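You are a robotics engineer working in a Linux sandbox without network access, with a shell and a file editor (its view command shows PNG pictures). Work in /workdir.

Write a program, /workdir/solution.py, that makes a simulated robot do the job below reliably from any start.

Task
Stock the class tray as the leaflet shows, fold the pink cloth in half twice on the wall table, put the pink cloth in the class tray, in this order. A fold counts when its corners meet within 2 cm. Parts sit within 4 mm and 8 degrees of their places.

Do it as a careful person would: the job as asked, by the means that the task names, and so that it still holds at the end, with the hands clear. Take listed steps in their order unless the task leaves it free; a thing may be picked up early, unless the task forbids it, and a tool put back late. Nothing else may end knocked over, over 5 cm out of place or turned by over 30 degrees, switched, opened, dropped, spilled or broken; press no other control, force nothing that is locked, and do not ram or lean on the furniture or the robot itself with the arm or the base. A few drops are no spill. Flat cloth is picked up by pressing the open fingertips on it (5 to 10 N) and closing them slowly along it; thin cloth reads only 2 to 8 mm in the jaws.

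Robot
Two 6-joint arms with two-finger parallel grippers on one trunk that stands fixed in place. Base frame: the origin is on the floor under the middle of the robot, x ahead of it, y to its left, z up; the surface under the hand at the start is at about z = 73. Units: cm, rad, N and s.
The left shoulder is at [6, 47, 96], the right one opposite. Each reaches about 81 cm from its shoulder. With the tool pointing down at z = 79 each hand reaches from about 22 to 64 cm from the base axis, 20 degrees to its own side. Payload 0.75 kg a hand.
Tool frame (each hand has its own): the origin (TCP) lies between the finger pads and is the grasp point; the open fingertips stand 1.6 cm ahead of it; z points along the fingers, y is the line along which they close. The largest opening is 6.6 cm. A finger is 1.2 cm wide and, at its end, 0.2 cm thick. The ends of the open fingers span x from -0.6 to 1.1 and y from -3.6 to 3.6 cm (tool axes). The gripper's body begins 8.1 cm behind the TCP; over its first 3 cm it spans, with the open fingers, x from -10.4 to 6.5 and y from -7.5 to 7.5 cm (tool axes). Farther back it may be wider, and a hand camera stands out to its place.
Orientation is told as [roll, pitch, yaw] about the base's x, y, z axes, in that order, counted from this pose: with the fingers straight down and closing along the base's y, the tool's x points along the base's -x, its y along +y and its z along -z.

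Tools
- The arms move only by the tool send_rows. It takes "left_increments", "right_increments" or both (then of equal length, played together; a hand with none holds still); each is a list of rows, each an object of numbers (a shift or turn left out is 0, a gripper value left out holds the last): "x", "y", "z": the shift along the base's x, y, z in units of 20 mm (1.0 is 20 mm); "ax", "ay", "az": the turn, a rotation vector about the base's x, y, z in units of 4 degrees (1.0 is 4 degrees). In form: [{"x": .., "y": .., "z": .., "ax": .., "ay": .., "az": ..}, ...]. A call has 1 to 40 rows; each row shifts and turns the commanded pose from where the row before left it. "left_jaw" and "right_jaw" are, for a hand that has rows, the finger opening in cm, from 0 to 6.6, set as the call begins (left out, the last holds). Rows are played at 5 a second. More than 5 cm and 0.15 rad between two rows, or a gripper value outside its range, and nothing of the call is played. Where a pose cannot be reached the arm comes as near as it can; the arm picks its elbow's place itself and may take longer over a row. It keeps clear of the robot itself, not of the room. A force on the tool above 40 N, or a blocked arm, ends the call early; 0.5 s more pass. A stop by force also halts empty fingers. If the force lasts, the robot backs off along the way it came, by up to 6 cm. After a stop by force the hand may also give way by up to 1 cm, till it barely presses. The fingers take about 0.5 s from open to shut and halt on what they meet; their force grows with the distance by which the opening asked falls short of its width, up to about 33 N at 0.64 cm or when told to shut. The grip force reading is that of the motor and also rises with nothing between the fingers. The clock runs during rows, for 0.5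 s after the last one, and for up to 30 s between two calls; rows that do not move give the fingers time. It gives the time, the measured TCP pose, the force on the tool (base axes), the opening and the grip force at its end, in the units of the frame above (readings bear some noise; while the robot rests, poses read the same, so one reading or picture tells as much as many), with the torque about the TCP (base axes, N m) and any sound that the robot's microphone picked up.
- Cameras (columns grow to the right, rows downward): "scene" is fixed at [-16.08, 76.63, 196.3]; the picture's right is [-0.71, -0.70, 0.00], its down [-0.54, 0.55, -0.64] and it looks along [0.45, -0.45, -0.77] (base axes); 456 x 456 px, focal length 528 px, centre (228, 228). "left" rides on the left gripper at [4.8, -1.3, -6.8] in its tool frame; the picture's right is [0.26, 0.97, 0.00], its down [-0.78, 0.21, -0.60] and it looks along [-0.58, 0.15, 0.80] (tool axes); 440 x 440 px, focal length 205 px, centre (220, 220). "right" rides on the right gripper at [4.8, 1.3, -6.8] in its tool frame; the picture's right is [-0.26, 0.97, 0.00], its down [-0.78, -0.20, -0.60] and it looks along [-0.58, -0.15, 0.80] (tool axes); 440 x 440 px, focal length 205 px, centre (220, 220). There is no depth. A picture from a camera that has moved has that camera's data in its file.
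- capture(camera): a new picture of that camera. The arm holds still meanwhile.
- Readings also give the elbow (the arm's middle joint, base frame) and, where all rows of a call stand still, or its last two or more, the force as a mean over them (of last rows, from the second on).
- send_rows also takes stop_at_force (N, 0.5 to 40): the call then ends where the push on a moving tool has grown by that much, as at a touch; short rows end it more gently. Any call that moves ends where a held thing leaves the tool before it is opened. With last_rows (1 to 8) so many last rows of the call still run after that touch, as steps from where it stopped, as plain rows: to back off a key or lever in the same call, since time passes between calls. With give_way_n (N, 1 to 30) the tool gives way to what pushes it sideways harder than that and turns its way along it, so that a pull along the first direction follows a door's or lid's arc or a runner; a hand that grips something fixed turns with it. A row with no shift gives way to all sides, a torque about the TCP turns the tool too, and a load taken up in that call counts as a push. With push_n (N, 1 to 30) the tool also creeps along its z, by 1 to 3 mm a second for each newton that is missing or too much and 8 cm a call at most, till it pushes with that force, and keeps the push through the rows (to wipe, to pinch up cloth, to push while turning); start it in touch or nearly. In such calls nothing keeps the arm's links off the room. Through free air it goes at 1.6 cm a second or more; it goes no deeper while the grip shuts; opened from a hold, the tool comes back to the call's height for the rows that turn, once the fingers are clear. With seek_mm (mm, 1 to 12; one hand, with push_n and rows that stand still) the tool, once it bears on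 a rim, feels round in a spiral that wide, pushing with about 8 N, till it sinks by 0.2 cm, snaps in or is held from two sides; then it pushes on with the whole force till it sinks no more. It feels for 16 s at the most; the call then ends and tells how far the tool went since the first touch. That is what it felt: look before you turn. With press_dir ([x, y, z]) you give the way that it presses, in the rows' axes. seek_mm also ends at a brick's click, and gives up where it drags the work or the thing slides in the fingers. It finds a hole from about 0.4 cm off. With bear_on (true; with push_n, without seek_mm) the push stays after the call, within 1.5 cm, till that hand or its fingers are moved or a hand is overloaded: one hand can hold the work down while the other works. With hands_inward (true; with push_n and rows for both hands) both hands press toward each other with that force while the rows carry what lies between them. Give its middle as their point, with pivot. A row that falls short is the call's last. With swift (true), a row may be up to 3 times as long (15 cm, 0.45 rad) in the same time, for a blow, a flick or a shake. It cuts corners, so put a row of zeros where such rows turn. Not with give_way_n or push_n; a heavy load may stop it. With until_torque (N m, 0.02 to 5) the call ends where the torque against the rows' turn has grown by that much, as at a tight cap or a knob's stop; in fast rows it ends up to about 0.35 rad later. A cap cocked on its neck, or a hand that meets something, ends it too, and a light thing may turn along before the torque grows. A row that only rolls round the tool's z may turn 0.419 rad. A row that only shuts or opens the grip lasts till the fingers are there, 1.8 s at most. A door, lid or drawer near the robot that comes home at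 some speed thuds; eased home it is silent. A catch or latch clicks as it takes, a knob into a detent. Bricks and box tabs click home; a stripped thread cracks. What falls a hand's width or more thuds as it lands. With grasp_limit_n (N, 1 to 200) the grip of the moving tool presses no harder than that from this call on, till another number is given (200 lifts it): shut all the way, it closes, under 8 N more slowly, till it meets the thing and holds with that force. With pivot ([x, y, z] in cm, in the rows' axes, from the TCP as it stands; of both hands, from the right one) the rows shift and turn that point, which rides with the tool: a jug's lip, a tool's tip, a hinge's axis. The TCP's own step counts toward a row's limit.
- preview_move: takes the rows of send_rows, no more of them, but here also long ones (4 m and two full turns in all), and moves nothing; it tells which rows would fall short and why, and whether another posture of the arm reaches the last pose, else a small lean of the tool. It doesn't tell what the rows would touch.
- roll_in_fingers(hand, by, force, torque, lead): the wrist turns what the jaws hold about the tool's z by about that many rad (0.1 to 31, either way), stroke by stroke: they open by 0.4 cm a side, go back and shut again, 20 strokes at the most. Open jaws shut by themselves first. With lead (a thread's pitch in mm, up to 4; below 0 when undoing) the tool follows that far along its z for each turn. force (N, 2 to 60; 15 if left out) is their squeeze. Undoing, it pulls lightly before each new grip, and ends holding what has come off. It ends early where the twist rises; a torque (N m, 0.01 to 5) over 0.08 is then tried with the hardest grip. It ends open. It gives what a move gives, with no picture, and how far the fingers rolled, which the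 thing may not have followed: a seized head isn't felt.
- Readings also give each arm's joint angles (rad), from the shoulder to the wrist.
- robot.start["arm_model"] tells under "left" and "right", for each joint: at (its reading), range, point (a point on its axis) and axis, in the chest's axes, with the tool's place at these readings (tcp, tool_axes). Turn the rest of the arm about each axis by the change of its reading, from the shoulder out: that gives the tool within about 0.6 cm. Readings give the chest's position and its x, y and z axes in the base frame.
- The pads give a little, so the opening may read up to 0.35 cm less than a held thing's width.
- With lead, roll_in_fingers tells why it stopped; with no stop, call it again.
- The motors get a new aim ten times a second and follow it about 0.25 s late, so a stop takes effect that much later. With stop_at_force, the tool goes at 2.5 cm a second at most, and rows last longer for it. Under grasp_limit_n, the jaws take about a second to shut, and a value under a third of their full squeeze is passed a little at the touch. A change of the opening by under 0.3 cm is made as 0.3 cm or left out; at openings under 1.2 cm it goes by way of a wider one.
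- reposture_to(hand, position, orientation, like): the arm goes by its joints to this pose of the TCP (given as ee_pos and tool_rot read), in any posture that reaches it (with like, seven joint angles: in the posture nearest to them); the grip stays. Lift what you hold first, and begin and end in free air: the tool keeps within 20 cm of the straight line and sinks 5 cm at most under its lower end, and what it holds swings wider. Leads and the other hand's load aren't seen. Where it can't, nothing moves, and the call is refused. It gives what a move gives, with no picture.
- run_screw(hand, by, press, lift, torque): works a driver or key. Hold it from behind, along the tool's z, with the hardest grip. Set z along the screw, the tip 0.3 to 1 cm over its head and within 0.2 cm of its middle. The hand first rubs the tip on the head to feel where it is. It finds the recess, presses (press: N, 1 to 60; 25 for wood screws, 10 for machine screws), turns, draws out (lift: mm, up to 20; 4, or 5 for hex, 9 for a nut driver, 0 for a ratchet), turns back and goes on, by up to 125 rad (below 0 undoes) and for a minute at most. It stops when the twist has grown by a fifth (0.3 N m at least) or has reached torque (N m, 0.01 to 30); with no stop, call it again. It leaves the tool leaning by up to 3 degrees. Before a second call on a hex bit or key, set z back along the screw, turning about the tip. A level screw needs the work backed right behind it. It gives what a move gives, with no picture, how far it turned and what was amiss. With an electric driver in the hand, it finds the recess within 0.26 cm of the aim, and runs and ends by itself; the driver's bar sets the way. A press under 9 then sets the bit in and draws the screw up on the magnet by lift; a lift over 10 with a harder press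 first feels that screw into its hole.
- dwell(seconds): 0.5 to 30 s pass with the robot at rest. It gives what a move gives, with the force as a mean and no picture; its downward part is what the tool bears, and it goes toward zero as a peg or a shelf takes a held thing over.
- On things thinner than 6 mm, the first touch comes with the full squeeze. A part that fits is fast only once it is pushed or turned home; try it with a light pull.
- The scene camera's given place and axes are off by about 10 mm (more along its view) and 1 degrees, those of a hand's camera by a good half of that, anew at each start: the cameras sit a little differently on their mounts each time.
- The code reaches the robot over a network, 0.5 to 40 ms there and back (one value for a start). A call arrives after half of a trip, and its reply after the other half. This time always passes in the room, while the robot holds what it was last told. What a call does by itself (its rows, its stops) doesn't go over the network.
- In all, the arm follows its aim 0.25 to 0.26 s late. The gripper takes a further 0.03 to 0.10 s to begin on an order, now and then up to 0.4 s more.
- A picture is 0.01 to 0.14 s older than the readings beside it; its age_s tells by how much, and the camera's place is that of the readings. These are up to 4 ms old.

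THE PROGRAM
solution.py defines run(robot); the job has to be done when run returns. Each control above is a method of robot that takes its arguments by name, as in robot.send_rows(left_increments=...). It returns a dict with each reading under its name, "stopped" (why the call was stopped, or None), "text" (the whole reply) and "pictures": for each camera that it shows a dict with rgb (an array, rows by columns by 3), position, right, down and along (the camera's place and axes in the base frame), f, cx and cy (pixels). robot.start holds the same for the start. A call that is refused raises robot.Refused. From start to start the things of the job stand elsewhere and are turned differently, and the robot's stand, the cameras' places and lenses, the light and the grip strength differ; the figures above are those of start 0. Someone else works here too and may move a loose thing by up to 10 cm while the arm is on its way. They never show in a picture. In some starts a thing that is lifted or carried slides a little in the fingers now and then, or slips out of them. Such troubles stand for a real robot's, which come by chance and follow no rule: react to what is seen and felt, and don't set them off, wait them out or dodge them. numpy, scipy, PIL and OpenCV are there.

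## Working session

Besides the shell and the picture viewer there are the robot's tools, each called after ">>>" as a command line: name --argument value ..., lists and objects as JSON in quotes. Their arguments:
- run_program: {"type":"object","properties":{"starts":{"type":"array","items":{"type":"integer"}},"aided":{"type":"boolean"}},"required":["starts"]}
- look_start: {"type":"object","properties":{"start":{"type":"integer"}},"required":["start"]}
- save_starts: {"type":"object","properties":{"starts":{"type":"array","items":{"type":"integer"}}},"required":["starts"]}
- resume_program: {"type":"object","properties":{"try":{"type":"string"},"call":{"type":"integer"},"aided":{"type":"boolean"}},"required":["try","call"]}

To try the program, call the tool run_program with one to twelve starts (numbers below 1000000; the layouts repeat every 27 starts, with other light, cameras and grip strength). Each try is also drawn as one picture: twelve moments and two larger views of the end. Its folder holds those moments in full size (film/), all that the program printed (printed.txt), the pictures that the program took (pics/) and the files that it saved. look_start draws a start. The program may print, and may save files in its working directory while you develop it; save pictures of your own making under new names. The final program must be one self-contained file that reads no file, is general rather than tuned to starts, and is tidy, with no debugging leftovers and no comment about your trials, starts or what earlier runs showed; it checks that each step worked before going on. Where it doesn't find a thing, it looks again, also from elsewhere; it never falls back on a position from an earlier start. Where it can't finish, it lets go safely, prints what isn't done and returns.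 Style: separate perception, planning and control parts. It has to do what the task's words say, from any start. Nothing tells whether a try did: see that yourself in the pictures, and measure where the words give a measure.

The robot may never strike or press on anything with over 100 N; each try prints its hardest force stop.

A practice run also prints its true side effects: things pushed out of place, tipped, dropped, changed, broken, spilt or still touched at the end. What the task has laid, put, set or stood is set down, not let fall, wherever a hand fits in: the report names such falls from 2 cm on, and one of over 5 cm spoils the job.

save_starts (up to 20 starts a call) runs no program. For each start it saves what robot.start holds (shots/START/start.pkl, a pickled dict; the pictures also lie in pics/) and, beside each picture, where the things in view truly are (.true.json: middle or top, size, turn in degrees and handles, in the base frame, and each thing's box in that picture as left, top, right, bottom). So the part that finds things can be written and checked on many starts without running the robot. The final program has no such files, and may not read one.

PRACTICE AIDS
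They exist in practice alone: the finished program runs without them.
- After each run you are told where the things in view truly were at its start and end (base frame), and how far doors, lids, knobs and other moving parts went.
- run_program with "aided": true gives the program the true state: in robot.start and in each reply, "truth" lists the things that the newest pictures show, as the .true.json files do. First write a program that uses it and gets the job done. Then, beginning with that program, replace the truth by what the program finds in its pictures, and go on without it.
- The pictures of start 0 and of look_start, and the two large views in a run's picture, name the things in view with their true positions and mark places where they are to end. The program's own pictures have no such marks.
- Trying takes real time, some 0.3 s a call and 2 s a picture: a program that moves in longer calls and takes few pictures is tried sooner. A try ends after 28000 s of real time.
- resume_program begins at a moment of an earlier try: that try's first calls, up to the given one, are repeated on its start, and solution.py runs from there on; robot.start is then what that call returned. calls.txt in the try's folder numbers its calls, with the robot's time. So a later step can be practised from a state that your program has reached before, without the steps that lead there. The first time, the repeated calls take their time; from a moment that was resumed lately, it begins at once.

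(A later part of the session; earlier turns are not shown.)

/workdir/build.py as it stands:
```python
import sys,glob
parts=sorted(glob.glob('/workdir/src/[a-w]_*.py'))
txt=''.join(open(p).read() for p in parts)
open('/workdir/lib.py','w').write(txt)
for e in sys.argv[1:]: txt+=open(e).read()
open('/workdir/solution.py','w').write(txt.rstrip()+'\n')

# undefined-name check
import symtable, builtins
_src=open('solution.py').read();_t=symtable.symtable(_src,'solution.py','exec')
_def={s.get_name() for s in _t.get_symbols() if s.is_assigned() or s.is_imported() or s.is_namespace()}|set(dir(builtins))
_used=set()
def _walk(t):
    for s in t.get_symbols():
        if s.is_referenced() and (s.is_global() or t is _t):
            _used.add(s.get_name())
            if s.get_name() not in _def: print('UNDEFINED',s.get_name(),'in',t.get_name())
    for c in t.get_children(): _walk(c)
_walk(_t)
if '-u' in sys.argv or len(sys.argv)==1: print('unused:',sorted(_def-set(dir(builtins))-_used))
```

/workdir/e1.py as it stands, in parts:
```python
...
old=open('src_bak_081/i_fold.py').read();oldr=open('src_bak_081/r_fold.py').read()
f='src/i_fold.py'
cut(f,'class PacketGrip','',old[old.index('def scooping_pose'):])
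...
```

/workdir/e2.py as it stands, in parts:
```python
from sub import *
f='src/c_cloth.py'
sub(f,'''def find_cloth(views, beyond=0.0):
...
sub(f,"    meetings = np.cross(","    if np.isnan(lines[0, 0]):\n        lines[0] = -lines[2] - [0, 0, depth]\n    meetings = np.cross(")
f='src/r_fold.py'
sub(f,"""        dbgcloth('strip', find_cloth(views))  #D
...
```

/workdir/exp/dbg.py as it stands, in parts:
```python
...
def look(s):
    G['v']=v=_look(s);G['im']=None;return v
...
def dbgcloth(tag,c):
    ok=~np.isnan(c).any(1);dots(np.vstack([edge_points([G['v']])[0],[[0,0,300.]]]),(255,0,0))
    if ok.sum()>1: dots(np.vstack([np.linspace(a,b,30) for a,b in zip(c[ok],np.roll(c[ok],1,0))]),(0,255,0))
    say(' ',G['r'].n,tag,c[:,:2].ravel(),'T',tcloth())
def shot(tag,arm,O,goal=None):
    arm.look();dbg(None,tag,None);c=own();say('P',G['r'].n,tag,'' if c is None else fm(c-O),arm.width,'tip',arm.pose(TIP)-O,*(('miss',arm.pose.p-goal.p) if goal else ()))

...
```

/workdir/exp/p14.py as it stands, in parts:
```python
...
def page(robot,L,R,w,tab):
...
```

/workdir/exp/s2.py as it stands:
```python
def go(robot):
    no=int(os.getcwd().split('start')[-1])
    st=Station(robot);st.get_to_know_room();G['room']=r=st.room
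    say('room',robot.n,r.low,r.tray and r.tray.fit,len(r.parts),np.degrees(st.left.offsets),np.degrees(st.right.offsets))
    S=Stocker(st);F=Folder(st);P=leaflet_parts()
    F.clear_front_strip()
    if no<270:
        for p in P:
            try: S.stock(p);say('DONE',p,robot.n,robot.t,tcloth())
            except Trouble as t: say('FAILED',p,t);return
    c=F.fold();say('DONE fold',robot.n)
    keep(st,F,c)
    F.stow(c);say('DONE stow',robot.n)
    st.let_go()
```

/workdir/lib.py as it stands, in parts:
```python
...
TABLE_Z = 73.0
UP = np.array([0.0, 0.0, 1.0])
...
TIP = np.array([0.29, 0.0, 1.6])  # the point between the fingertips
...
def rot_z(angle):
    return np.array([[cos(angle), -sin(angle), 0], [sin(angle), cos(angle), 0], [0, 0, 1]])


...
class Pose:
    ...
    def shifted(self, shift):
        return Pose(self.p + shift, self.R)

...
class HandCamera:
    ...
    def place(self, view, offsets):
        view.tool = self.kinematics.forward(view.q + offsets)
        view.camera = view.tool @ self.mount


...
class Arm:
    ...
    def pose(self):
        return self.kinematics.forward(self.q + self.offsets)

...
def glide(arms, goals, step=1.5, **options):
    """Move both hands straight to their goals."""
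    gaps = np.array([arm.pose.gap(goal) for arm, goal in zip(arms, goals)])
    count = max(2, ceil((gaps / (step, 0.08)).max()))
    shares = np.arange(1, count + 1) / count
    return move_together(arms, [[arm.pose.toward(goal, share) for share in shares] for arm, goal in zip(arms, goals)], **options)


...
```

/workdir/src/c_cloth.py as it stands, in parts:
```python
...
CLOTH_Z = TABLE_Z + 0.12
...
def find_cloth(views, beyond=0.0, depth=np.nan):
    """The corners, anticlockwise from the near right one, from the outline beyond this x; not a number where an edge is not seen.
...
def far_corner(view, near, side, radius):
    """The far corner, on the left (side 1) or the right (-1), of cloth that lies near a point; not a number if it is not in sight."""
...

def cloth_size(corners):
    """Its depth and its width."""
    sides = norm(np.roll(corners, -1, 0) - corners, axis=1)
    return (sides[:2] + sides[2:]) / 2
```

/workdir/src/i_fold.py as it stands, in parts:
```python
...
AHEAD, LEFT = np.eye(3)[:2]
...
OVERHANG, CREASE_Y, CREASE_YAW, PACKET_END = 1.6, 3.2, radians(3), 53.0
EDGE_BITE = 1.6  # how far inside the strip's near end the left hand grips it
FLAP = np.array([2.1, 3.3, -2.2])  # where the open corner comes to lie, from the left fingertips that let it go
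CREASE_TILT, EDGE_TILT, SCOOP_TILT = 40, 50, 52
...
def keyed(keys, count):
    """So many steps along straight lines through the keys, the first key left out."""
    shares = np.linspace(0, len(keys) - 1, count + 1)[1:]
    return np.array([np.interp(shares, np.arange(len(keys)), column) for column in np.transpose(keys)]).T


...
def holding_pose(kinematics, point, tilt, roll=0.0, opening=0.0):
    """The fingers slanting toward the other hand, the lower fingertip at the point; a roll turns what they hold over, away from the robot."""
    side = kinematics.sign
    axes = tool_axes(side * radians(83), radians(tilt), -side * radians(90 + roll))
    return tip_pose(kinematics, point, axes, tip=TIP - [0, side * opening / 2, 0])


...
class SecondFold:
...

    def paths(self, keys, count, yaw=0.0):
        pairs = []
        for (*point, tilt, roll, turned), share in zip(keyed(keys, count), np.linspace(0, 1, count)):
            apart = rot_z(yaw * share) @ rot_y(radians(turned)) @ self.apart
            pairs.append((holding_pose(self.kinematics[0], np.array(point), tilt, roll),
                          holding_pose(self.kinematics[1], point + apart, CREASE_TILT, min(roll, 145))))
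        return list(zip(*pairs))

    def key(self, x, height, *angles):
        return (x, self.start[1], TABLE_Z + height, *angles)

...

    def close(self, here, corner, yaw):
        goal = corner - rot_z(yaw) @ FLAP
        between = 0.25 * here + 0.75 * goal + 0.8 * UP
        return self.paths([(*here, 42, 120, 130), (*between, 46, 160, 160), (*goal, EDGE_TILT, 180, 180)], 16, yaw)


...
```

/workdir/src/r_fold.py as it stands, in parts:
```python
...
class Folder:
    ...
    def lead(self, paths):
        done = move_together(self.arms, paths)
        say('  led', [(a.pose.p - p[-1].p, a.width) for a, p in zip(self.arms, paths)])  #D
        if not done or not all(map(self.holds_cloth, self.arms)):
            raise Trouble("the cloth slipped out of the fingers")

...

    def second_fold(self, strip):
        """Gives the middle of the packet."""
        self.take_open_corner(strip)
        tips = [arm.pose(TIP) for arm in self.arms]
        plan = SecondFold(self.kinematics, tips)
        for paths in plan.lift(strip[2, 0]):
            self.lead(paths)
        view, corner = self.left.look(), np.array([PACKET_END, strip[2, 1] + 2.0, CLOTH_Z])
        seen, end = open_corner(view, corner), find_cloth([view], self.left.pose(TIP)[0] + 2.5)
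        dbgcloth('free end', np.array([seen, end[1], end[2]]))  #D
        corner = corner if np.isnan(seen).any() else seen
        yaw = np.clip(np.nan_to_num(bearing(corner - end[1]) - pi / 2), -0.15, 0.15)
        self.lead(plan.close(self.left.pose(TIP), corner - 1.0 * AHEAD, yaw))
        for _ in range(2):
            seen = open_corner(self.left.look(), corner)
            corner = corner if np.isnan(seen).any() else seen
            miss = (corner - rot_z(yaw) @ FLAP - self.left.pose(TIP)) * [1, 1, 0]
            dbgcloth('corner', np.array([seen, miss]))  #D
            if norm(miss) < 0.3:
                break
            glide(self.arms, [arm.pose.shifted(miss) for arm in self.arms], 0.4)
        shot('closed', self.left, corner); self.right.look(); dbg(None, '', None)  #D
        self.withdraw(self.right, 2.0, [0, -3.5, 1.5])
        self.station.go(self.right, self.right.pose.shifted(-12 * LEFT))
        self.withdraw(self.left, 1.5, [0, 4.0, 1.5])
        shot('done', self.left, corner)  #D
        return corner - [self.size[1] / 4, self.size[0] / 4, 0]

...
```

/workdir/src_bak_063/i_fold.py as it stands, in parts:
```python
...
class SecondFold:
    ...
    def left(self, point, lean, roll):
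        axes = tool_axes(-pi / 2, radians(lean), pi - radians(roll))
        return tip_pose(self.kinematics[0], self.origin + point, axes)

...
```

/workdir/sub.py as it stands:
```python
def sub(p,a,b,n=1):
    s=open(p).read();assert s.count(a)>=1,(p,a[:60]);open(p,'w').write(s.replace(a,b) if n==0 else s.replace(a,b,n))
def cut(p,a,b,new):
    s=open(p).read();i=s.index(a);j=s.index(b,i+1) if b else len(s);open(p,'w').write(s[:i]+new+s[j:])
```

```bash
cd /workdir && python - <<'E'
from sub import *
p='src/i_fold.py'
sub(p,"np.array([2.1, 3.3, -2.2])","np.array([2.95, 3.8, -2.2])")
cut(p,"    def paths(self, keys","    def key(",'''    def paths(self, keys, count):
        pairs = []
        for *point, tilt, roll, _ in keyed(keys, count):
            pairs.append((holding_pose(self.kinematics[0], np.array(point), tilt, roll),
                          holding_pose(self.kinematics[1], point + self.apart, CREASE_TILT, min(roll, 145))))
        return list(zip(*pairs))

''')
sub(p,"def close(self, here, corner, yaw):","def close(self, here, corner):")
sub(p,"corner - rot_z(yaw) @ FLAP","corner - FLAP")
sub(p,"180, 180)], 16, yaw)","180, 180)], 16)")
p='src/r_fold.py'
cut(p,"        view, corner = self.left.look(), np","        shot('closed'",'''        view = self.left.look()
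        corner = first_known(find_cloth([view], self.left.pose(TIP)[0] + 2.5)[2], np.array([PACKET_END, strip[2, 1], CLOTH_Z]))
        dbgcloth('free end', np.array([far_corner(view, corner, 1, 4.0), corner, corner]))  #D
        corner = first_known(far_corner(view, corner, 1, 4.0), corner)
        self.lead(plan.close(self.left.pose(TIP), corner - 0.6 * AHEAD))
        corner = self.match_corners(corner)
''')
sub(p,"    def second_fold(self, strip):",'''    def match_corners(self, corner):
        """Bring each held corner over the one that lies below it; gives the left one's place."""
        corners = [corner, corner - self.size[0] / 2 * LEFT]
        for _ in range(2):
            corners = [first_known(far_corner(arm.look(), near, -arm.kinematics.sign, 2.5), near) for arm, near in zip(self.arms, corners)]
            misses = [near - FLAP - arm.pose(TIP) for arm, near in zip(self.arms, corners)]
            shifts = [np.array([miss[0], misses[0][1], 0]) for miss in misses]
            dbgcloth('corner', np.array([corners[0], shifts[0], corners[1], shifts[1]]))  #D
            if norm(shifts, axis=1).max() < 0.25:
                break
            glide(self.arms, [arm.pose.shifted(shift) for arm, shift in zip(self.arms, shifts)], 0.4)
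        return corners[0]

    def second_fold(self, strip):''')
sub('src/c_cloth.py',"def cloth_size(",'''def first_known(*points):
    return next(point for point in points if not np.isnan(point).any())


def cloth_size(''')
E
python build.py exp/dbg.py exp/s2.py; sed -n '/^class SecondFold/,/^def scooping/p' src/i_fold.py
```

```text
class SecondFold:
    """Paths for two hands that hold the strip's near corners and turn them over like a page.

    A key is the place of the left fingertips, their tilt, the hands' roll, and the angle by which the held end has turned.
    """

    def __init__(self, kinematics, tips):
        self.kinematics, self.start = kinematics, tips[0]
        self.apart = np.array([0.0, tips[1][1] - tips[0][1] + 0.3, 0])

    def paths(self, keys, count):
        pairs = []
        for *point, tilt, roll, _ in keyed(keys, count):
            pairs.append((holding_pose(self.kinematics[0], np.array(point), tilt, roll),
                          holding_pose(self.kinematics[1], point + self.apart, CREASE_TILT, min(roll, 145))))
        return list(zip(*pairs))

    def key(self, x, height, *angles):
        return (x, self.start[1], TABLE_Z + height, *angles)

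    def lift(self, far_end):
        """Lifting the held end draws the far one to the packet's place; then the hands pass over the line of the fold."""
        x, half, height = self.start[0], (far_end - self.start[0] - FLAP[0]) / 2, far_end - PACKET_END + 5.8
        fold, top = PACKET_END - half - FLAP[0], self.key(x, height, 45, 55, 60)
        up = self.paths([(*self.start, EDGE_TILT, 0, 0), self.key(x + 0.3, 0.5 * height, 46, 30, 35), top], 16)
        over = self.paths([top, self.key(fold, half + 0.6, 42, 90, 90), self.key(fold + 0.38 * half, 0.88 * half, 42, 105, 110),
                           self.key(fold + 0.62 * half, 0.6 * half, 42, 120, 130)], 24)
        return up, over

    def close(self, here, corner):
        goal = corner - FLAP
        between = 0.25 * here + 0.75 * goal + 0.8 * UP
        return self.paths([(*here, 42, 120, 130), (*between, 46, 160, 160), (*goal, EDGE_TILT, 180, 180)], 16)


def scooping_pose(kinematics, point, azimuth, tilt, opening=0.0):
```

```bash
cd /workdir && python - <<'E'
from sub import *
p='src/i_fold.py'
cut(p,"class SecondFold","def scooping_pose",'''class SecondFold:
    """Paths for two hands that hold the strip's near corners and turn them over like a page.

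    A key is the place of the left fingertips, their tilt, and the hands' roll.
    """

    def __init__(self, kinematics, tips):
        self.kinematics, self.start = kinematics, tips[0]
        self.apart = (tips[1][1] - tips[0][1] + 0.3) * LEFT

    def paths(self, keys, count):
        left, right = self.kinematics
        return list(zip(*((holding_pose(left, np.array(point), tilt, roll), holding_pose(right, point + self.apart, CREASE_TILT, min(roll, 145)))
                          for *point, tilt, roll in keyed(keys, count))))

    def key(self, x, height, *angles):
        return (x, self.start[1], TABLE_Z + height, *angles)

    def lift(self, far_end):
        """Lifting the held end draws the far one to the packet's place; then the hands pass over the line of the fold."""
        x, half, height = self.start[0], (far_end - self.start[0] - FLAP[0]) / 2, far_end - PACKET_END + 5.8
        fold, top = PACKET_END - half - FLAP[0], self.key(x, height, 45, 55)
        up = self.paths([(*self.start, EDGE_TILT, 0), self.key(x + 0.3, 0.5 * height, 46, 30), top], 16)
        over = self.paths([top, self.key(fold, half + 0.6, 42, 90), self.key(fold + 0.38 * half, 0.88 * half, 42, 105),
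                           self.key(fold + 0.62 * half, 0.6 * half, 42, 120)], 24)
        return up, over

    def close(self, here, corner):
        goal = corner - FLAP
        between = 0.25 * here + 0.75 * goal + 0.8 * UP
        return self.paths([(*here, 42, 120), (*between, 46, 160), (*goal, EDGE_TILT, 180)], 16)


''')
E
python build.py exp/dbg.py exp/s2.py
```

```text
(no output)
```

>>> run_program --starts '[405,406,408,410,411,413,415,418,423,426,428,430]' --aided true

```text
start 405: the program ran to its end; ended at 320 s after 222 calls; force stops 0; side effects: none; picture: runs/086_start405/film.png
truly, at the start (base frame, cm): class tray middle [53.4, -29.7, 76.4], turned -93.0 degrees; ribbon spool middle [43.7, 37.9, 74.5], turned 152.0 degrees; ribbon spool middle [48.1, 51.1, 74.2], turned -62.0 degrees; ribbon spool middle [45.3, 25.8, 73.9], turned 90.0 degrees; ribbon spool middle [36.4, 48.5, 74.4], turned -161.0 degrees; ribbon spool middle [73.2, 49.2, 73.9], turned -35.0 degrees; stamen tube middle [35.3, 34.2, 76.4], turned -33.0 degrees; stamen tube middle [38.0, 26.5, 73.9], turned 175.0 degrees; stamen tube middle [51.9, 33.8, 77.0], turned -110.0 degrees; stamen tube middle [72.5, 34.0, 76.4], turned -66.0 degrees; tint pot middle [57.7, 36.3, 75.7], turned -70.0 degrees; tint pot middle [59.5, 43.9, 75.7], turned 123.0 degrees; pink cloth middle [49.1, 2.8, 73.1], its own corners [[35.4, 19.5, 73.1], [35.0, -13.7, 73.1], [62.6, -13.5, 73.1], [63.2, 18.7, 73.1]], 98% lying open; wall table top [56.0, 5.0, 73.0], turned -90.0 degrees; class tray top [47.6, -29.4, 73.5], turned -93.0 degrees; leaflet middle [72.6, 7.3, 87.7], turned -88.0 degrees
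truly, at the end (base frame, cm): class tray middle [53.4, -29.7, 76.4], turned -93.0 degrees; ribbon spool middle [43.7, 37.9, 74.5], turned 152.0 degrees; ribbon spool middle [48.1, 51.1, 74.2], turned -62.0 degrees; ribbon spool middle [45.3, 25.8, 73.9], turned 90.0 degrees; ribbon spool middle [36.4, 48.5, 74.4], turned -161.0 degrees; ribbon spool middle [73.2, 49.2, 73.9], turned -35.0 degrees; stamen tube middle [35.3, 34.2, 76.4], turned -33.0 degrees; stamen tube middle [38.0, 26.5, 73.9], turned 175.0 degrees; stamen tube middle [51.9, 33.8, 77.0], turned -110.0 degrees; stamen tube middle [72.5, 34.0, 76.4], turned -66.0 degrees; tint pot middle [57.7, 36.3, 75.7], turned -70.0 degrees; tint pot middle [59.5, 43.9, 75.7], turned 123.0 degrees; pink cloth middle [47.1, -27.8, 73.8], its own corners [[53.0, -19.3, 73.8], [53.4, -19.5, 73.7], [53.3, -19.7, 73.6], [54.3, -20.9, 73.7]], 26% lying open; wall table top [56.0, 5.0, 73.0], turned -90.0 degrees; class tray top [47.6, -29.4, 73.5], turned -93.0 degrees; parts board middle [52.2, 39.5, 74.1], turned -90.0 degrees

start 406: the program ran to its end; ended at 275 s after 195 calls; force stops 0; side effects: none; picture: runs/086_start406/film.png
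truly, at the start (base frame, cm): class tray middle [58.3, -30.9, 76.4], turned -88.0 degrees; ribbon spool middle [35.8, 43.5, 74.3], turned 88.0 degrees; ribbon spool middle [53.8, 51.9, 73.9], turned 106.0 degrees; ribbon spool middle [40.4, 51.0, 74.2], turned -170.0 degrees; ribbon spool middle [48.6, 32.9, 74.5], turned -166.0 degrees; ribbon spool middle [40.9, 26.0, 73.9], turned -171.0 degrees; stamen tube middle [75.9, 39.3, 76.4], turned 57.0 degrees; stamen tube middle [56.9, 26.4, 73.9], turned 169.0 degrees; stamen tube middle [60.5, 52.0, 76.4], turned 2.0 degrees; stamen tube middle [47.2, 26.2, 76.4], turned -57.0 degrees; tint pot middle [74.5, 48.4, 75.1], turned 117.0 degrees; tint pot middle [53.3, 39.5, 75.7], turned 138.0 degrees; pink cloth middle [51.6, 3.6, 73.1], its own corners [[36.9, 19.6, 73.1], [38.5, -13.7, 73.1], [66.3, -11.8, 73.4], [64.8, 20.3, 73.1]], 100% lying open; wall table top [56.1, 5.0, 73.0], turned -90.0 degrees; class tray top [52.5, -31.0, 73.5], turned -88.0 degrees; parts board middle [52.2, 39.5, 74.1], turned -90.0 degrees
truly, at the end (base frame, cm): class tray middle [58.3, -30.9, 76.4], turned -88.0 degrees; ribbon spool middle [35.8, 43.5, 74.3], turned 88.0 degrees; ribbon spool middle [53.8, 51.9, 73.9], turned 106.0 degrees; ribbon spool middle [40.4, 51.0, 74.2], turned -170.0 degrees; ribbon spool middle [48.6, 33.0, 74.5], turned -166.0 degrees; ribbon spool middle [40.9, 26.0, 73.9], turned -171.0 degrees; stamen tube middle [75.9, 39.3, 76.4], turned 57.0 degrees; stamen tube middle [56.9, 26.4, 73.9], turned 169.0 degrees; stamen tube middle [60.5, 52.0, 76.4], turned 2.0 degrees; stamen tube middle [43.2, 28.2, 74.2], turned 33.0 degrees; tint pot middle [74.5, 48.4, 75.1], turned 117.0 degrees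; tint pot middle [53.3, 39.5, 75.7], turned 138.0 degrees; pink cloth middle [51.3, -31.4, 73.8], its own corners [[56.7, -22.4, 73.7], [56.9, -23.0, 73.7], [57.3, -23.2, 73.6], [57.0, -22.7, 73.8]], 26% lying open; wall table top [56.1, 5.0, 73.0], turned -90.0 degrees; class tray top [52.5, -31.0, 73.5], turned -88.0 degrees; parts board middle [52.2, 39.5, 74.1], turned -90.0 degrees

start 408: the program ran to its end; ended at 316 s after 215 calls; force stops 0; side effects: none; picture: runs/086_start408/film.png
truly, at the start (base frame, cm): class tray middle [51.9, -31.5, 76.4], turned -90.0 degrees; ribbon spool middle [51.1, 30.3, 74.5], turned -39.0 degrees; ribbon spool middle [44.3, 42.1, 74.5], turned 59.0 degrees; ribbon spool middle [42.8, 28.4, 74.3], turned -56.0 degrees; ribbon spool middle [66.1, 29.9, 73.9], turned 19.0 degrees; ribbon spool middle [69.2, 39.4, 73.9], turned 43.0 degrees; stamen tube middle [31.8, 31.0, 77.0], turned -46.0 degrees; stamen tube middle [36.4, 29.8, 77.0], turned 139.0 degrees; stamen tube middle [48.9, 51.8, 76.4], turned -14.0 degrees; stamen tube middle [69.7, 50.4, 76.4], turned -81.0 degrees; tint pot middle [33.9, 52.8, 75.1], turned 10.0 degrees; tint pot middle [42.3, 52.1, 75.1], turned -87.0 degrees; pink cloth middle [45.5, 3.9, 73.1], its own corners [[30.0, 19.0, 73.1], [33.2, -14.1, 73.1], [60.7, -10.8, 73.1], [57.8, 21.2, 73.1]], 99% lying open; wall table top [51.1, 5.0, 73.0], turned -90.0 degrees; class tray top [46.1, -31.5, 73.5], turned -90.0 degrees; parts board middle [46.7, 38.9, 74.1], turned -90.0 degrees
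truly, at the end (base frame, cm): class tray middle [51.9, -31.5, 76.4], turned -90.0 degrees; ribbon spool middle [51.1, 30.3, 74.5], turned -39.0 degrees; ribbon spool middle [44.3, 42.1, 74.5], turned 59.0 degrees; ribbon spool middle [42.8, 28.4, 74.3], turned -56.0 degrees; ribbon spool middle [66.1, 29.9, 73.9], turned 19.0 degrees; ribbon spool middle [69.2, 39.4, 73.9], turned 43.0 degrees; stamen tube middle [31.8, 31.0, 77.0], turned -46.0 degrees; stamen tube middle [36.4, 29.8, 77.0], turned 139.0 degrees; stamen tube middle [48.9, 51.8, 76.4], turned -14.0 degrees; stamen tube middle [69.7, 50.4, 76.4], turned -81.0 degrees; tint pot middle [33.9, 52.8, 75.1], turned 10.0 degrees; tint pot middle [42.3, 52.1, 75.1], turned -87.0 degrees; pink cloth middle [45.2, -32.2, 73.7], its own corners [[51.8, -23.9, 73.8], [51.5, -24.0, 73.7], [51.2, -24.4, 73.6], [51.9, -24.4, 73.8]], 26% lying open; wall table top [51.1, 5.0, 73.0], turned -90.0 degrees; class tray top [46.1, -31.5, 73.5], turned -90.0 degrees; parts board middle [46.7, 38.9, 74.1], turned -90.0 degrees

start 410: the program ran to its end; ended at 361 s after 254 calls; force stops 0; side effects: none; picture: runs/086_start410/film.png
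truly, at the start (base frame, cm): class tray middle [58.0, -25.3, 76.4], turned -87.0 degrees; ribbon spool middle [48.1, 50.5, 74.5], turned 157.0 degrees; ribbon spool middle [74.6, 40.5, 73.9], turned -40.0 degrees; ribbon spool middle [45.7, 31.8, 73.9], turned 47.0 degrees; ribbon spool middle [59.6, 52.3, 74.5], turned -175.0 degrees; ribbon spool middle [69.0, 53.4, 74.3], turned 155.0 degrees; stamen tube middle [54.5, 30.7, 76.4], turned 79.0 degrees; stamen tube middle [53.0, 41.4, 77.0], turned -12.0 degrees; stamen tube middle [42.0, 58.5, 73.8], turned 0.0 degrees; stamen tube middle [54.5, 48.4, 77.0], turned 117.0 degrees; tint pot middle [57.1, 42.2, 75.7], turned -116.0 degrees; tint pot middle [47.6, 57.7, 75.1], turned 47.0 degrees; pink cloth middle [46.7, 11.4, 73.1], its own corners [[32.8, 27.9, 73.1], [32.8, -5.3, 73.1], [60.4, -4.7, 73.1], [60.6, 27.4, 73.1]], 98% lying open; wall table top [56.0, 10.0, 73.0], turned -90.0 degrees; class tray top [52.3, -25.5, 73.5], turned -87.0 degrees; parts board middle [52.2, 44.5, 74.1], turned -90.0 degrees
truly, at the end (base frame, cm): class tray middle [58.0, -25.3, 76.4], turned -87.0 degrees; ribbon spool middle [48.1, 50.5, 74.5], turned 157.0 degrees; ribbon spool middle [74.6, 40.5, 73.9], turned -40.0 degrees; ribbon spool middle [45.7, 31.8, 73.9], turned 47.0 degrees; ribbon spool middle [59.6, 52.3, 74.5], turned -175.0 degrees; ribbon spool middle [69.0, 53.4, 74.3], turned 155.0 degrees; stamen tube middle [54.5, 30.7, 76.4], turned 79.0 degrees; stamen tube middle [53.0, 41.4, 77.0], turned -12.0 degrees; stamen tube middle [42.0, 58.5, 73.8], turned 0.0 degrees; stamen tube middle [54.5, 48.4, 77.0], turned 117.0 degrees; tint pot middle [57.1, 42.2, 75.7], turned -116.0 degrees; tint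 pot middle [47.6, 57.7, 75.1], turned 47.0 degrees; pink cloth middle [52.1, -25.0, 74.1], its own corners [[54.8, -16.2, 73.8], [53.9, -16.0, 73.8], [53.7, -16.3, 73.6], [55.7, -16.8, 73.8]], 18% lying open; wall table top [56.0, 10.0, 73.0], turned -90.0 degrees; class tray top [52.3, -25.5, 73.5], turned -87.0 degrees; parts board middle [52.2, 44.5, 74.1], turned -90.0 degrees

start 411: the program ran to its end; ended at 305 s after 208 calls; force stops 0; side effects: none; picture: runs/086_start411/film.png
truly, at the start (base frame, cm): class tray middle [54.1, -35.1, 76.4], turned 96.0 degrees; ribbon spool middle [31.1, 22.9, 74.2], turned 25.0 degrees; ribbon spool middle [40.9, 46.0, 74.2], turned -35.0 degrees; ribbon spool middle [30.3, 37.5, 74.3], turned -5.0 degrees; ribbon spool middle [54.4, 47.5, 73.9], turned -151.0 degrees; stamen tube middle [44.8, 29.5, 77.0], turned 24.0 degrees; stamen tube middle [66.1, 31.8, 73.8], turned 87.0 degrees; stamen tube middle [53.5, 26.3, 77.0], turned -6.0 degrees; stamen tube middle [44.4, 35.8, 77.0], turned -97.0 degrees; tint pot middle [32.3, 30.1, 75.7], turned -103.0 degrees; tint pot middle [68.1, 42.4, 75.1], turned -100.0 degrees; pink cloth middle [45.7, 1.5, 73.1], its own corners [[31.8, 18.1, 73.1], [31.7, -15.2, 73.1], [59.4, -14.6, 73.1], [59.6, 17.5, 73.1]], 98% lying open; wall table top [51.0, 0.0, 73.0], turned -90.0 degrees; class tray top [59.8, -34.5, 73.5], turned 96.0 degrees; leaflet middle [68.1, 1.4, 87.7], turned -88.0 degrees
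truly, at the end (base frame, cm): class tray middle [54.1, -35.1, 76.4], turned 96.0 degrees; ribbon spool middle [31.1, 22.9, 74.2], turned 25.0 degrees; ribbon spool middle [40.9, 46.0, 74.2], turned -35.0 degrees; ribbon spool middle [30.3, 37.5, 74.3], turned -5.0 degrees; ribbon spool middle [69.5, 35.1, 73.9], turned -56.0 degrees; ribbon spool middle [54.4, 47.5, 73.9], turned -151.0 degrees; stamen tube middle [44.8, 29.5, 77.0], turned 24.0 degrees; stamen tube middle [66.1, 31.8, 73.8], turned 87.0 degrees; stamen tube middle [53.5, 26.3, 77.0], turned -6.0 degrees; stamen tube middle [44.4, 35.8, 77.0], turned -97.0 degrees; tint pot middle [32.3, 30.1, 75.7], turned -103.0 degrees; tint pot middle [68.1, 42.4, 75.1], turned -100.0 degrees; pink cloth middle [59.0, -34.6, 73.8], its own corners [[64.6, -25.6, 73.8], [64.3, -26.0, 73.7], [64.6, -26.5, 73.6], [64.6, -25.8, 73.9]], 26% lying open; wall table top [51.0, 0.0, 73.0], turned -90.0 degrees; class tray top [59.8, -34.5, 73.5], turned 96.0 degrees; parts board middle [47.2, 34.5, 74.1], turned -90.0 degrees

start 413: the program ran to its end; ended at 324 s after 220 calls; force stops 0; side effects: none; picture: runs/086_start413/film.png
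truly, at the start (base frame, cm): class tray middle [51.4, -34.0, 76.4], turned -88.0 degrees; ribbon spool middle [33.2, 46.8, 73.9], turned -4.0 degrees; ribbon spool middle [39.4, 37.7, 74.5], turned -78.0 degrees; ribbon spool middle [50.1, 23.2, 74.2], turned 14.0 degrees; ribbon spool middle [44.4, 49.2, 73.9], turned 100.0 degrees; ribbon spool middle [51.2, 31.5, 74.5], turned 122.0 degrees; stamen tube middle [28.8, 40.1, 76.4], turned 18.0 degrees; stamen tube middle [34.4, 28.7, 77.0], turned -81.0 degrees; stamen tube middle [68.0, 40.3, 76.4], turned -100.0 degrees; stamen tube middle [33.6, 38.5, 77.0], turned 139.0 degrees; tint pot middle [44.3, 30.5, 75.7], turned 82.0 degrees; tint pot middle [38.6, 27.1, 75.7], turned -45.0 degrees; pink cloth middle [44.7, -2.9, 73.1], its own corners [[29.9, 12.8, 73.1], [31.7, -20.3, 73.1], [59.3, -18.2, 73.1], [57.7, 13.8, 73.1]], 99% lying open; wall table top [51.0, 0.0, 73.0], turned -90.0 degrees; class tray top [45.6, -34.2, 73.5], turned -88.0 degrees; leaflet middle [67.0, 1.2, 87.7], turned -91.0 degrees
truly, at the end (base frame, cm): class tray middle [51.4, -34.0, 76.4], turned -88.0 degrees; ribbon spool middle [33.2, 46.8, 73.9], turned -4.0 degrees; ribbon spool middle [39.4, 37.7, 74.5], turned -78.0 degrees; ribbon spool middle [50.1, 23.2, 74.2], turned 14.0 degrees; ribbon spool middle [44.4, 49.2, 73.9], turned 100.0 degrees; ribbon spool middle [51.2, 31.5, 74.5], turned 122.0 degrees; stamen tube middle [28.8, 40.1, 76.4], turned 18.0 degrees; stamen tube middle [34.4, 28.7, 77.0], turned -81.0 degrees; stamen tube middle [68.0, 40.3, 76.4], turned -100.0 degrees; stamen tube middle [33.6, 38.5, 77.0], turned 139.0 degrees; tint pot middle [44.3, 30.5, 75.7], turned 82.0 degrees; tint pot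 middle [38.6, 27.1, 75.7], turned -45.0 degrees; pink cloth middle [44.5, -34.7, 73.8], its own corners [[51.7, -26.0, 73.6], [49.0, -26.4, 73.7], [49.0, -26.8, 73.6], [51.7, -26.4, 73.7]], 28% lying open; wall table top [51.0, 0.0, 73.0], turned -90.0 degrees; class tray top [45.6, -34.2, 73.5], turned -88.0 degrees; parts board middle [47.2, 34.5, 74.1], turned -90.0 degrees

start 415: the program ran to its end; ended at 317 s after 219 calls; force stops 0; side effects: none; picture: runs/086_start415/film.png
truly, at the start (base frame, cm): class tray middle [57.0, -39.4, 76.4], turned -90.0 degrees; ribbon spool middle [35.7, 25.1, 74.3], turned 1.0 degrees; ribbon spool middle [47.2, 17.1, 73.9], turned -57.0 degrees; ribbon spool middle [34.9, 35.7, 74.2], turned -27.0 degrees; ribbon spool middle [56.9, 21.9, 74.5], turned 44.0 degrees; ribbon spool middle [59.4, 30.6, 74.5], turned 50.0 degrees; stamen tube middle [71.1, 26.8, 73.8], turned 89.0 degrees; stamen tube middle [64.2, 14.1, 76.4], turned -87.0 degrees; stamen tube middle [37.3, 41.8, 76.4], turned 129.0 degrees; stamen tube middle [75.1, 33.4, 76.4], turned -65.0 degrees; tint pot middle [41.9, 33.0, 75.7], turned -7.0 degrees; tint pot middle [50.6, 31.7, 75.7], turned -15.0 degrees; pink cloth middle [50.6, -5.6, 73.1], its own corners [[38.4, 12.2, 73.1], [35.0, -20.8, 73.1], [62.6, -23.0, 73.1], [66.1, 8.9, 73.1]], 99% lying open; wall table top [56.0, -5.0, 73.0], turned -90.0 degrees; class tray top [51.3, -39.4, 73.5], turned -90.0 degrees; parts board middle [52.2, 29.5, 74.1], turned -90.0 degrees
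truly, at the end (base frame, cm): class tray middle [57.0, -39.4, 76.4], turned -90.0 degrees; ribbon spool middle [35.7, 25.1, 74.3], turned 1.0 degrees; ribbon spool middle [47.2, 17.1, 73.9], turned -57.0 degrees; ribbon spool middle [34.9, 35.7, 74.2], turned -27.0 degrees; ribbon spool middle [59.4, 30.6, 74.5], turned 50.0 degrees; stamen tube middle [71.1, 26.8, 73.8], turned 89.0 degrees; stamen tube middle [60.0, 10.4, 73.9], turned -10.0 degrees; stamen tube middle [37.3, 41.8, 76.4], turned 129.0 degrees; stamen tube middle [75.1, 33.4, 76.4], turned -65.0 degrees; tint pot middle [41.9, 33.0, 75.7], turned -7.0 degrees; pink cloth middle [50.4, -37.8, 73.8], its own corners [[56.1, -29.0, 73.8], [56.0, -29.1, 73.7], [56.1, -29.5, 73.6], [56.6, -29.6, 73.8]], 26% lying open; wall table top [56.0, -5.0, 73.0], turned -90.0 degrees; class tray top [51.3, -39.4, 73.5], turned -90.0 degrees; parts board middle [52.2, 29.5, 74.1], turned -90.0 degrees; leaflet middle [73.7, -4.9, 87.7], turned -90.0 degrees

start 418: the program ran to its end; ended at 315 s after 213 calls; force stops 0; side effects: none; picture: runs/086_start418/film.png
truly, at the start (base frame, cm): class tray middle [49.8, -35.0, 76.4], turned -93.0 degrees; ribbon spool middle [53.2, 26.9, 74.5], turned -4.0 degrees; ribbon spool middle [38.9, 22.3, 73.9], turned 3.0 degrees; ribbon spool middle [31.1, 46.6, 73.9], turned 155.0 degrees; ribbon spool middle [31.3, 27.0, 74.4], turned 111.0 degrees; ribbon spool middle [33.9, 35.4, 74.5], turned -179.0 degrees; stamen tube middle [39.1, 35.0, 77.0], turned 158.0 degrees; stamen tube middle [41.8, 42.7, 77.0], turned -175.0 degrees; stamen tube middle [48.2, 41.3, 77.0], turned -66.0 degrees; stamen tube middle [67.5, 32.1, 76.4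], turned -87.0 degrees; tint pot middle [69.3, 43.5, 75.1], turned -131.0 degrees; tint pot middle [65.2, 28.9, 74.3], turned 94.0 degrees; pink cloth middle [42.9, -2.8, 73.1], its own corners [[29.1, 13.8, 73.1], [28.8, -19.4, 73.1], [56.5, -19.0, 73.1], [56.9, 13.1, 73.1]], 100% lying open; wall table top [51.0, 0.0, 73.0], turned -90.0 degrees; class tray top [44.1, -34.7, 73.5], turned -93.0 degrees; parts board middle [47.2, 34.5, 74.1], turned -90.0 degrees
truly, at the end (base frame, cm): class tray middle [49.8, -35.0, 76.4], turned -93.0 degrees; ribbon spool middle [38.9, 22.3, 73.9], turned 3.0 degrees; ribbon spool middle [31.1, 46.6, 73.9], turned 155.0 degrees; ribbon spool middle [31.3, 27.0, 74.4], turned 111.0 degrees; ribbon spool middle [33.9, 35.4, 74.5], turned -179.0 degrees; stamen tube middle [39.1, 35.0, 77.0], turned 158.0 degrees; stamen tube middle [41.8, 42.7, 77.0], turned -175.0 degrees; stamen tube middle [48.2, 41.3, 77.0], turned -66.0 degrees; stamen tube middle [67.5, 32.1, 76.4], turned -87.0 degrees; tint pot middle [69.3, 43.5, 75.1], turned -131.0 degrees; tint pot middle [65.2, 28.9, 74.3], turned 94.0 degrees; pink cloth middle [43.2, -35.0, 73.7], its own corners [[49.8, -26.8, 73.7], [49.6, -27.0, 73.6], [49.7, -27.8, 73.6], [50.0, -27.2, 73.8]], 26% lying open; wall table top [51.0, 0.0, 73.0], turned -90.0 degrees; class tray top [44.1, -34.7, 73.5], turned -93.0 degrees; parts board middle [47.2, 34.5, 74.1], turned -90.0 degrees; leaflet middle [68.0, 2.1, 87.7], turned -91.0 degrees

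start 423: the program ran to its end; ended at 350 s after 240 calls; force stops 0; side effects: none; picture: runs/086_start423/film.png
truly, at the start (base frame, cm): class tray middle [52.3, -29.8, 76.4], turned -91.0 degrees; ribbon spool middle [38.0, 36.5, 74.5], turned 149.0 degrees; ribbon spool middle [74.6, 44.7, 73.9], turned -104.0 degrees; ribbon spool middle [49.1, 38.6, 74.5], turned 146.0 degrees; ribbon spool middle [59.4, 51.8, 73.9], turned 61.0 degrees; ribbon spool middle [51.6, 50.2, 74.3], turned 81.0 degrees; stamen tube middle [43.4, 47.1, 77.0], turned -29.0 degrees; stamen tube middle [39.9, 48.8, 77.0], turned -74.0 degrees; stamen tube middle [62.0, 25.5, 76.4], turned -161.0 degrees; stamen tube middle [58.9, 45.7, 77.0], turned -159.0 degrees; tint pot middle [54.3, 26.8, 75.1], turned 7.0 degrees; tint pot middle [45.7, 31.2, 75.7], turned 82.0 degrees; pink cloth middle [48.2, 2.9, 73.1], its own corners [[35.2, 20.2, 73.1], [33.4, -13.0, 73.1], [61.0, -13.9, 73.1], [63.0, 18.1, 73.1]], 99% lying open; wall table top [56.1, 5.0, 73.0], turned -90.0 degrees; class tray top [46.6, -29.8, 73.5], turned -91.0 degrees; parts board middle [52.2, 39.5, 74.1], turned -90.0 degrees
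truly, at the end (base frame, cm): class tray middle [52.3, -29.8, 76.4], turned -91.0 degrees; ribbon spool middle [38.0, 36.5, 74.5], turned 149.0 degrees; ribbon spool middle [74.6, 44.7, 73.9], turned -104.0 degrees; ribbon spool middle [49.1, 38.6, 74.5], turned 146.0 degrees; ribbon spool middle [59.4, 51.8, 73.9], turned 61.0 degrees; ribbon spool middle [51.6, 50.2, 74.3], turned 81.0 degrees; stamen tube middle [43.4, 47.1, 77.0], turned -29.0 degrees; stamen tube middle [39.9, 48.8, 77.0], turned -74.0 degrees; stamen tube middle [62.0, 25.5, 76.4], turned -161.0 degrees; stamen tube middle [58.9, 45.7, 77.0], turned -159.0 degrees; tint pot middle [54.3, 26.8, 75.1], turned 7.0 degrees; tint pot middle [45.7, 31.2, 75.7], turned 82.0 degrees; pink cloth middle [46.1, -28.5, 73.8], its own corners [[51.1, -19.4, 73.8], [51.4, -19.7, 73.7], [51.0, -20.1, 73.6], [51.8, -20.2, 73.8]], 26% lying open; wall table top [56.1, 5.0, 73.0], turned -90.0 degrees; class tray top [46.6, -29.8, 73.5], turned -91.0 degrees; parts board middle [52.2, 39.5, 74.1], turned -90.0 degrees

start 426: the program ran to its end; ended at 311 s after 211 calls; force stops 0; side effects: none; picture: runs/086_start426/film.png
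truly, at the start (base frame, cm): class tray middle [46.9, -35.1, 76.4], turned -93.0 degrees; ribbon spool middle [43.5, 44.2, 74.5], turned -116.0 degrees; ribbon spool middle [33.1, 39.2, 74.5], turned -145.0 degrees; ribbon spool middle [42.4, 27.8, 74.5], turned 129.0 degrees; ribbon spool middle [30.4, 47.1, 73.9], turned 1.0 degrees; ribbon spool middle [52.9, 35.0, 74.5], turned 77.0 degrees; stamen tube middle [32.2, 28.6, 77.0], turned 81.0 degrees; stamen tube middle [70.7, 38.6, 76.4], turned -105.0 degrees; stamen tube middle [67.0, 29.3, 76.4], turned 47.0 degrees; stamen tube middle [53.0, 40.2, 77.0], turned 66.0 degrees; tint pot middle [68.0, 34.2, 75.1], turned 178.0 degrees; tint pot middle [53.1, 46.5, 75.1], turned 90.0 degrees; pink cloth middle [44.2, 4.1, 73.1], its own corners [[28.7, 19.2, 73.1], [32.0, -13.9, 73.1], [59.5, -10.6, 73.1], [56.4, 21.4, 73.1]], 99% lying open; wall table top [51.0, 0.0, 73.0], turned -90.0 degrees; class tray top [41.1, -34.8, 73.5], turned -93.0 degrees; parts board middle [47.2, 34.5, 74.1], turned -90.0 degrees
truly, at the end (base frame, cm): class tray middle [46.9, -35.1, 76.4], turned -93.0 degrees; ribbon spool middle [43.5, 44.2, 74.5], turned -116.0 degrees; ribbon spool middle [33.1, 39.2, 74.5], turned -145.0 degrees; ribbon spool middle [42.4, 27.8, 74.5], turned 129.0 degrees; ribbon spool middle [30.4, 47.1, 73.9], turned 1.0 degrees; ribbon spool middle [52.9, 35.0, 74.5], turned 77.0 degrees; stamen tube middle [32.2, 28.6, 77.0], turned 80.0 degrees; stamen tube middle [70.7, 38.6, 76.4], turned -105.0 degrees; stamen tube middle [67.0, 29.3, 76.4], turned 47.0 degrees; stamen tube middle [53.0, 40.2, 77.0], turned 66.0 degrees; tint pot middle [68.0, 34.2, 75.1], turned 178.0 degrees; tint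 pot middle [53.1, 46.5, 75.1], turned 90.0 degrees; pink cloth middle [41.1, -33.3, 73.8], its own corners [[48.4, -26.1, 73.7], [48.3, -26.0, 73.6], [48.4, -26.6, 73.6], [48.9, -26.9, 73.7]], 26% lying open; wall table top [51.0, 0.0, 73.0], turned -90.0 degrees; class tray top [41.1, -34.8, 73.5], turned -93.0 degrees; parts board middle [47.2, 34.5, 74.1], turned -90.0 degrees

start 428: the program ran to its end; ended at 308 s after 211 calls; force stops 0; side effects: none; picture: runs/086_start428/film.png
truly, at the start (base frame, cm): class tray middle [55.7, -20.7, 76.4], turned -91.0 degrees; ribbon spool middle [69.5, 57.5, 74.3], turned 158.0 degrees; ribbon spool middle [49.0, 54.2, 74.5], turned 179.0 degrees; ribbon spool middle [42.8, 47.9, 74.5], turned 98.0 degrees; ribbon spool middle [74.3, 46.3, 73.9], turned -63.0 degrees; ribbon spool middle [35.3, 39.9, 74.2], turned -149.0 degrees; stamen tube middle [62.2, 34.5, 76.4], turned 38.0 degrees; stamen tube middle [55.9, 35.6, 76.4], turned -157.0 degrees; stamen tube middle [50.5, 36.3, 76.4], turned -178.0 degrees; stamen tube middle [57.7, 48.9, 77.0], turned 56.0 degrees; tint pot middle [38.9, 63.0, 75.1], turned -73.0 degrees; tint pot middle [43.8, 35.3, 75.1], turned -28.0 degrees; pink cloth middle [51.1, 11.5, 73.1], its own corners [[37.4, 28.2, 73.1], [36.9, -5.0, 73.1], [64.6, -4.8, 73.1], [65.2, 27.3, 73.1]], 100% lying open; wall table top [56.1, 15.0, 73.0], turned -90.0 degrees; class tray top [49.9, -20.6, 73.5], turned -91.0 degrees; leaflet middle [72.6, 17.0, 87.7], turned -92.0 degrees
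truly, at the end (base frame, cm): class tray middle [55.7, -20.7, 76.4], turned -91.0 degrees; ribbon spool middle [69.5, 57.5, 74.3], turned 158.0 degrees; ribbon spool middle [49.0, 54.2, 74.5], turned 179.0 degrees; ribbon spool middle [42.8, 47.9, 74.5], turned 98.0 degrees; ribbon spool middle [74.3, 46.3, 73.9], turned -63.0 degrees; ribbon spool middle [35.3, 39.9, 74.2], turned -149.0 degrees; stamen tube middle [62.2, 34.5, 76.4], turned 38.0 degrees; stamen tube middle [55.9, 35.6, 76.4], turned -157.0 degrees; stamen tube middle [50.5, 36.3, 76.4], turned -178.0 degrees; stamen tube middle [57.7, 48.9, 77.0], turned 56.0 degrees; tint pot middle [38.9, 63.0, 75.1], turned -73.0 degrees; tint pot middle [43.8, 35.3, 75.1], turned -28.0 degrees; pink cloth middle [48.6, -20.9, 73.8], its own corners [[55.3, -12.6, 73.7], [55.0, -13.1, 73.6], [55.0, -13.5, 73.6], [55.3, -12.8, 73.8]], 25% lying open; wall table top [56.1, 15.0, 73.0], turned -90.0 degrees; class tray top [49.9, -20.6, 73.5], turned -91.0 degrees; parts board middle [52.9, 49.6, 74.1], turned -91.0 degrees

start 430: the program ran to its end; ended at 341 s after 229 calls; force stops 0; side effects: none; picture: runs/086_start430/film.png
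truly, at the start (base frame, cm): class tray middle [55.2, -39.7, 76.4], turned 82.0 degrees; ribbon spool middle [52.3, 19.5, 74.4], turned 72.0 degrees; ribbon spool middle [34.2, 30.0, 74.5], turned -138.0 degrees; ribbon spool middle [69.3, 24.6, 73.9], turned -137.0 degrees; ribbon spool middle [54.1, 29.6, 74.5], turned -49.0 degrees; ribbon spool middle [36.1, 37.9, 74.5], turned 73.0 degrees; stamen tube middle [43.1, 31.1, 77.0], turned 43.0 degrees; stamen tube middle [64.7, 42.3, 76.4], turned 96.0 degrees; stamen tube middle [71.6, 30.6, 76.4], turned -115.0 degrees; stamen tube middle [52.7, 38.8, 77.0], turned 120.0 degrees; tint pot middle [69.7, 37.6, 75.1], turned 103.0 degrees; tint pot middle [46.1, 36.6, 75.7], turned -96.0 degrees; pink cloth middle [45.7, -3.5, 73.1], its own corners [[31.8, 13.0, 73.1], [31.7, -20.2, 73.1], [59.4, -19.6, 73.1], [59.6, 12.5, 73.1]], 98% lying open; wall table top [51.0, -5.0, 73.0], turned -90.0 degrees; class tray top [60.9, -40.5, 73.5], turned 82.0 degrees; leaflet middle [67.0, -2.7, 87.7], turned -92.0 degrees
truly, at the end (base frame, cm): class tray middle [55.2, -39.7, 76.4], turned 82.0 degrees; ribbon spool middle [52.3, 19.5, 74.4], turned 72.0 degrees; ribbon spool middle [69.3, 24.6, 73.9], turned -137.0 degrees; ribbon spool middle [36.1, 37.9, 74.5], turned 73.0 degrees; stamen tube middle [64.7, 42.3, 76.4], turned 96.0 degrees; stamen tube middle [71.6, 30.6, 76.4], turned -115.0 degrees; stamen tube middle [52.7, 38.8, 77.0], turned 120.0 degrees; tint pot middle [69.7, 37.6, 75.1], turned 103.0 degrees; pink cloth middle [59.8, -40.6, 73.8], its own corners [[66.5, -32.8, 73.8], [66.7, -33.2, 73.8], [67.5, -34.1, 73.6], [67.1, -33.2, 73.9]], 26% lying open; wall table top [51.0, -5.0, 73.0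], turned -90.0 degrees; class tray top [60.9, -40.5, 73.5], turned 82.0 degrees; parts board middle [47.2, 29.5, 74.1], turned -90.0 degrees; leaflet middle [67.2, -2.7, 87.7], turned -91.0 degrees
```

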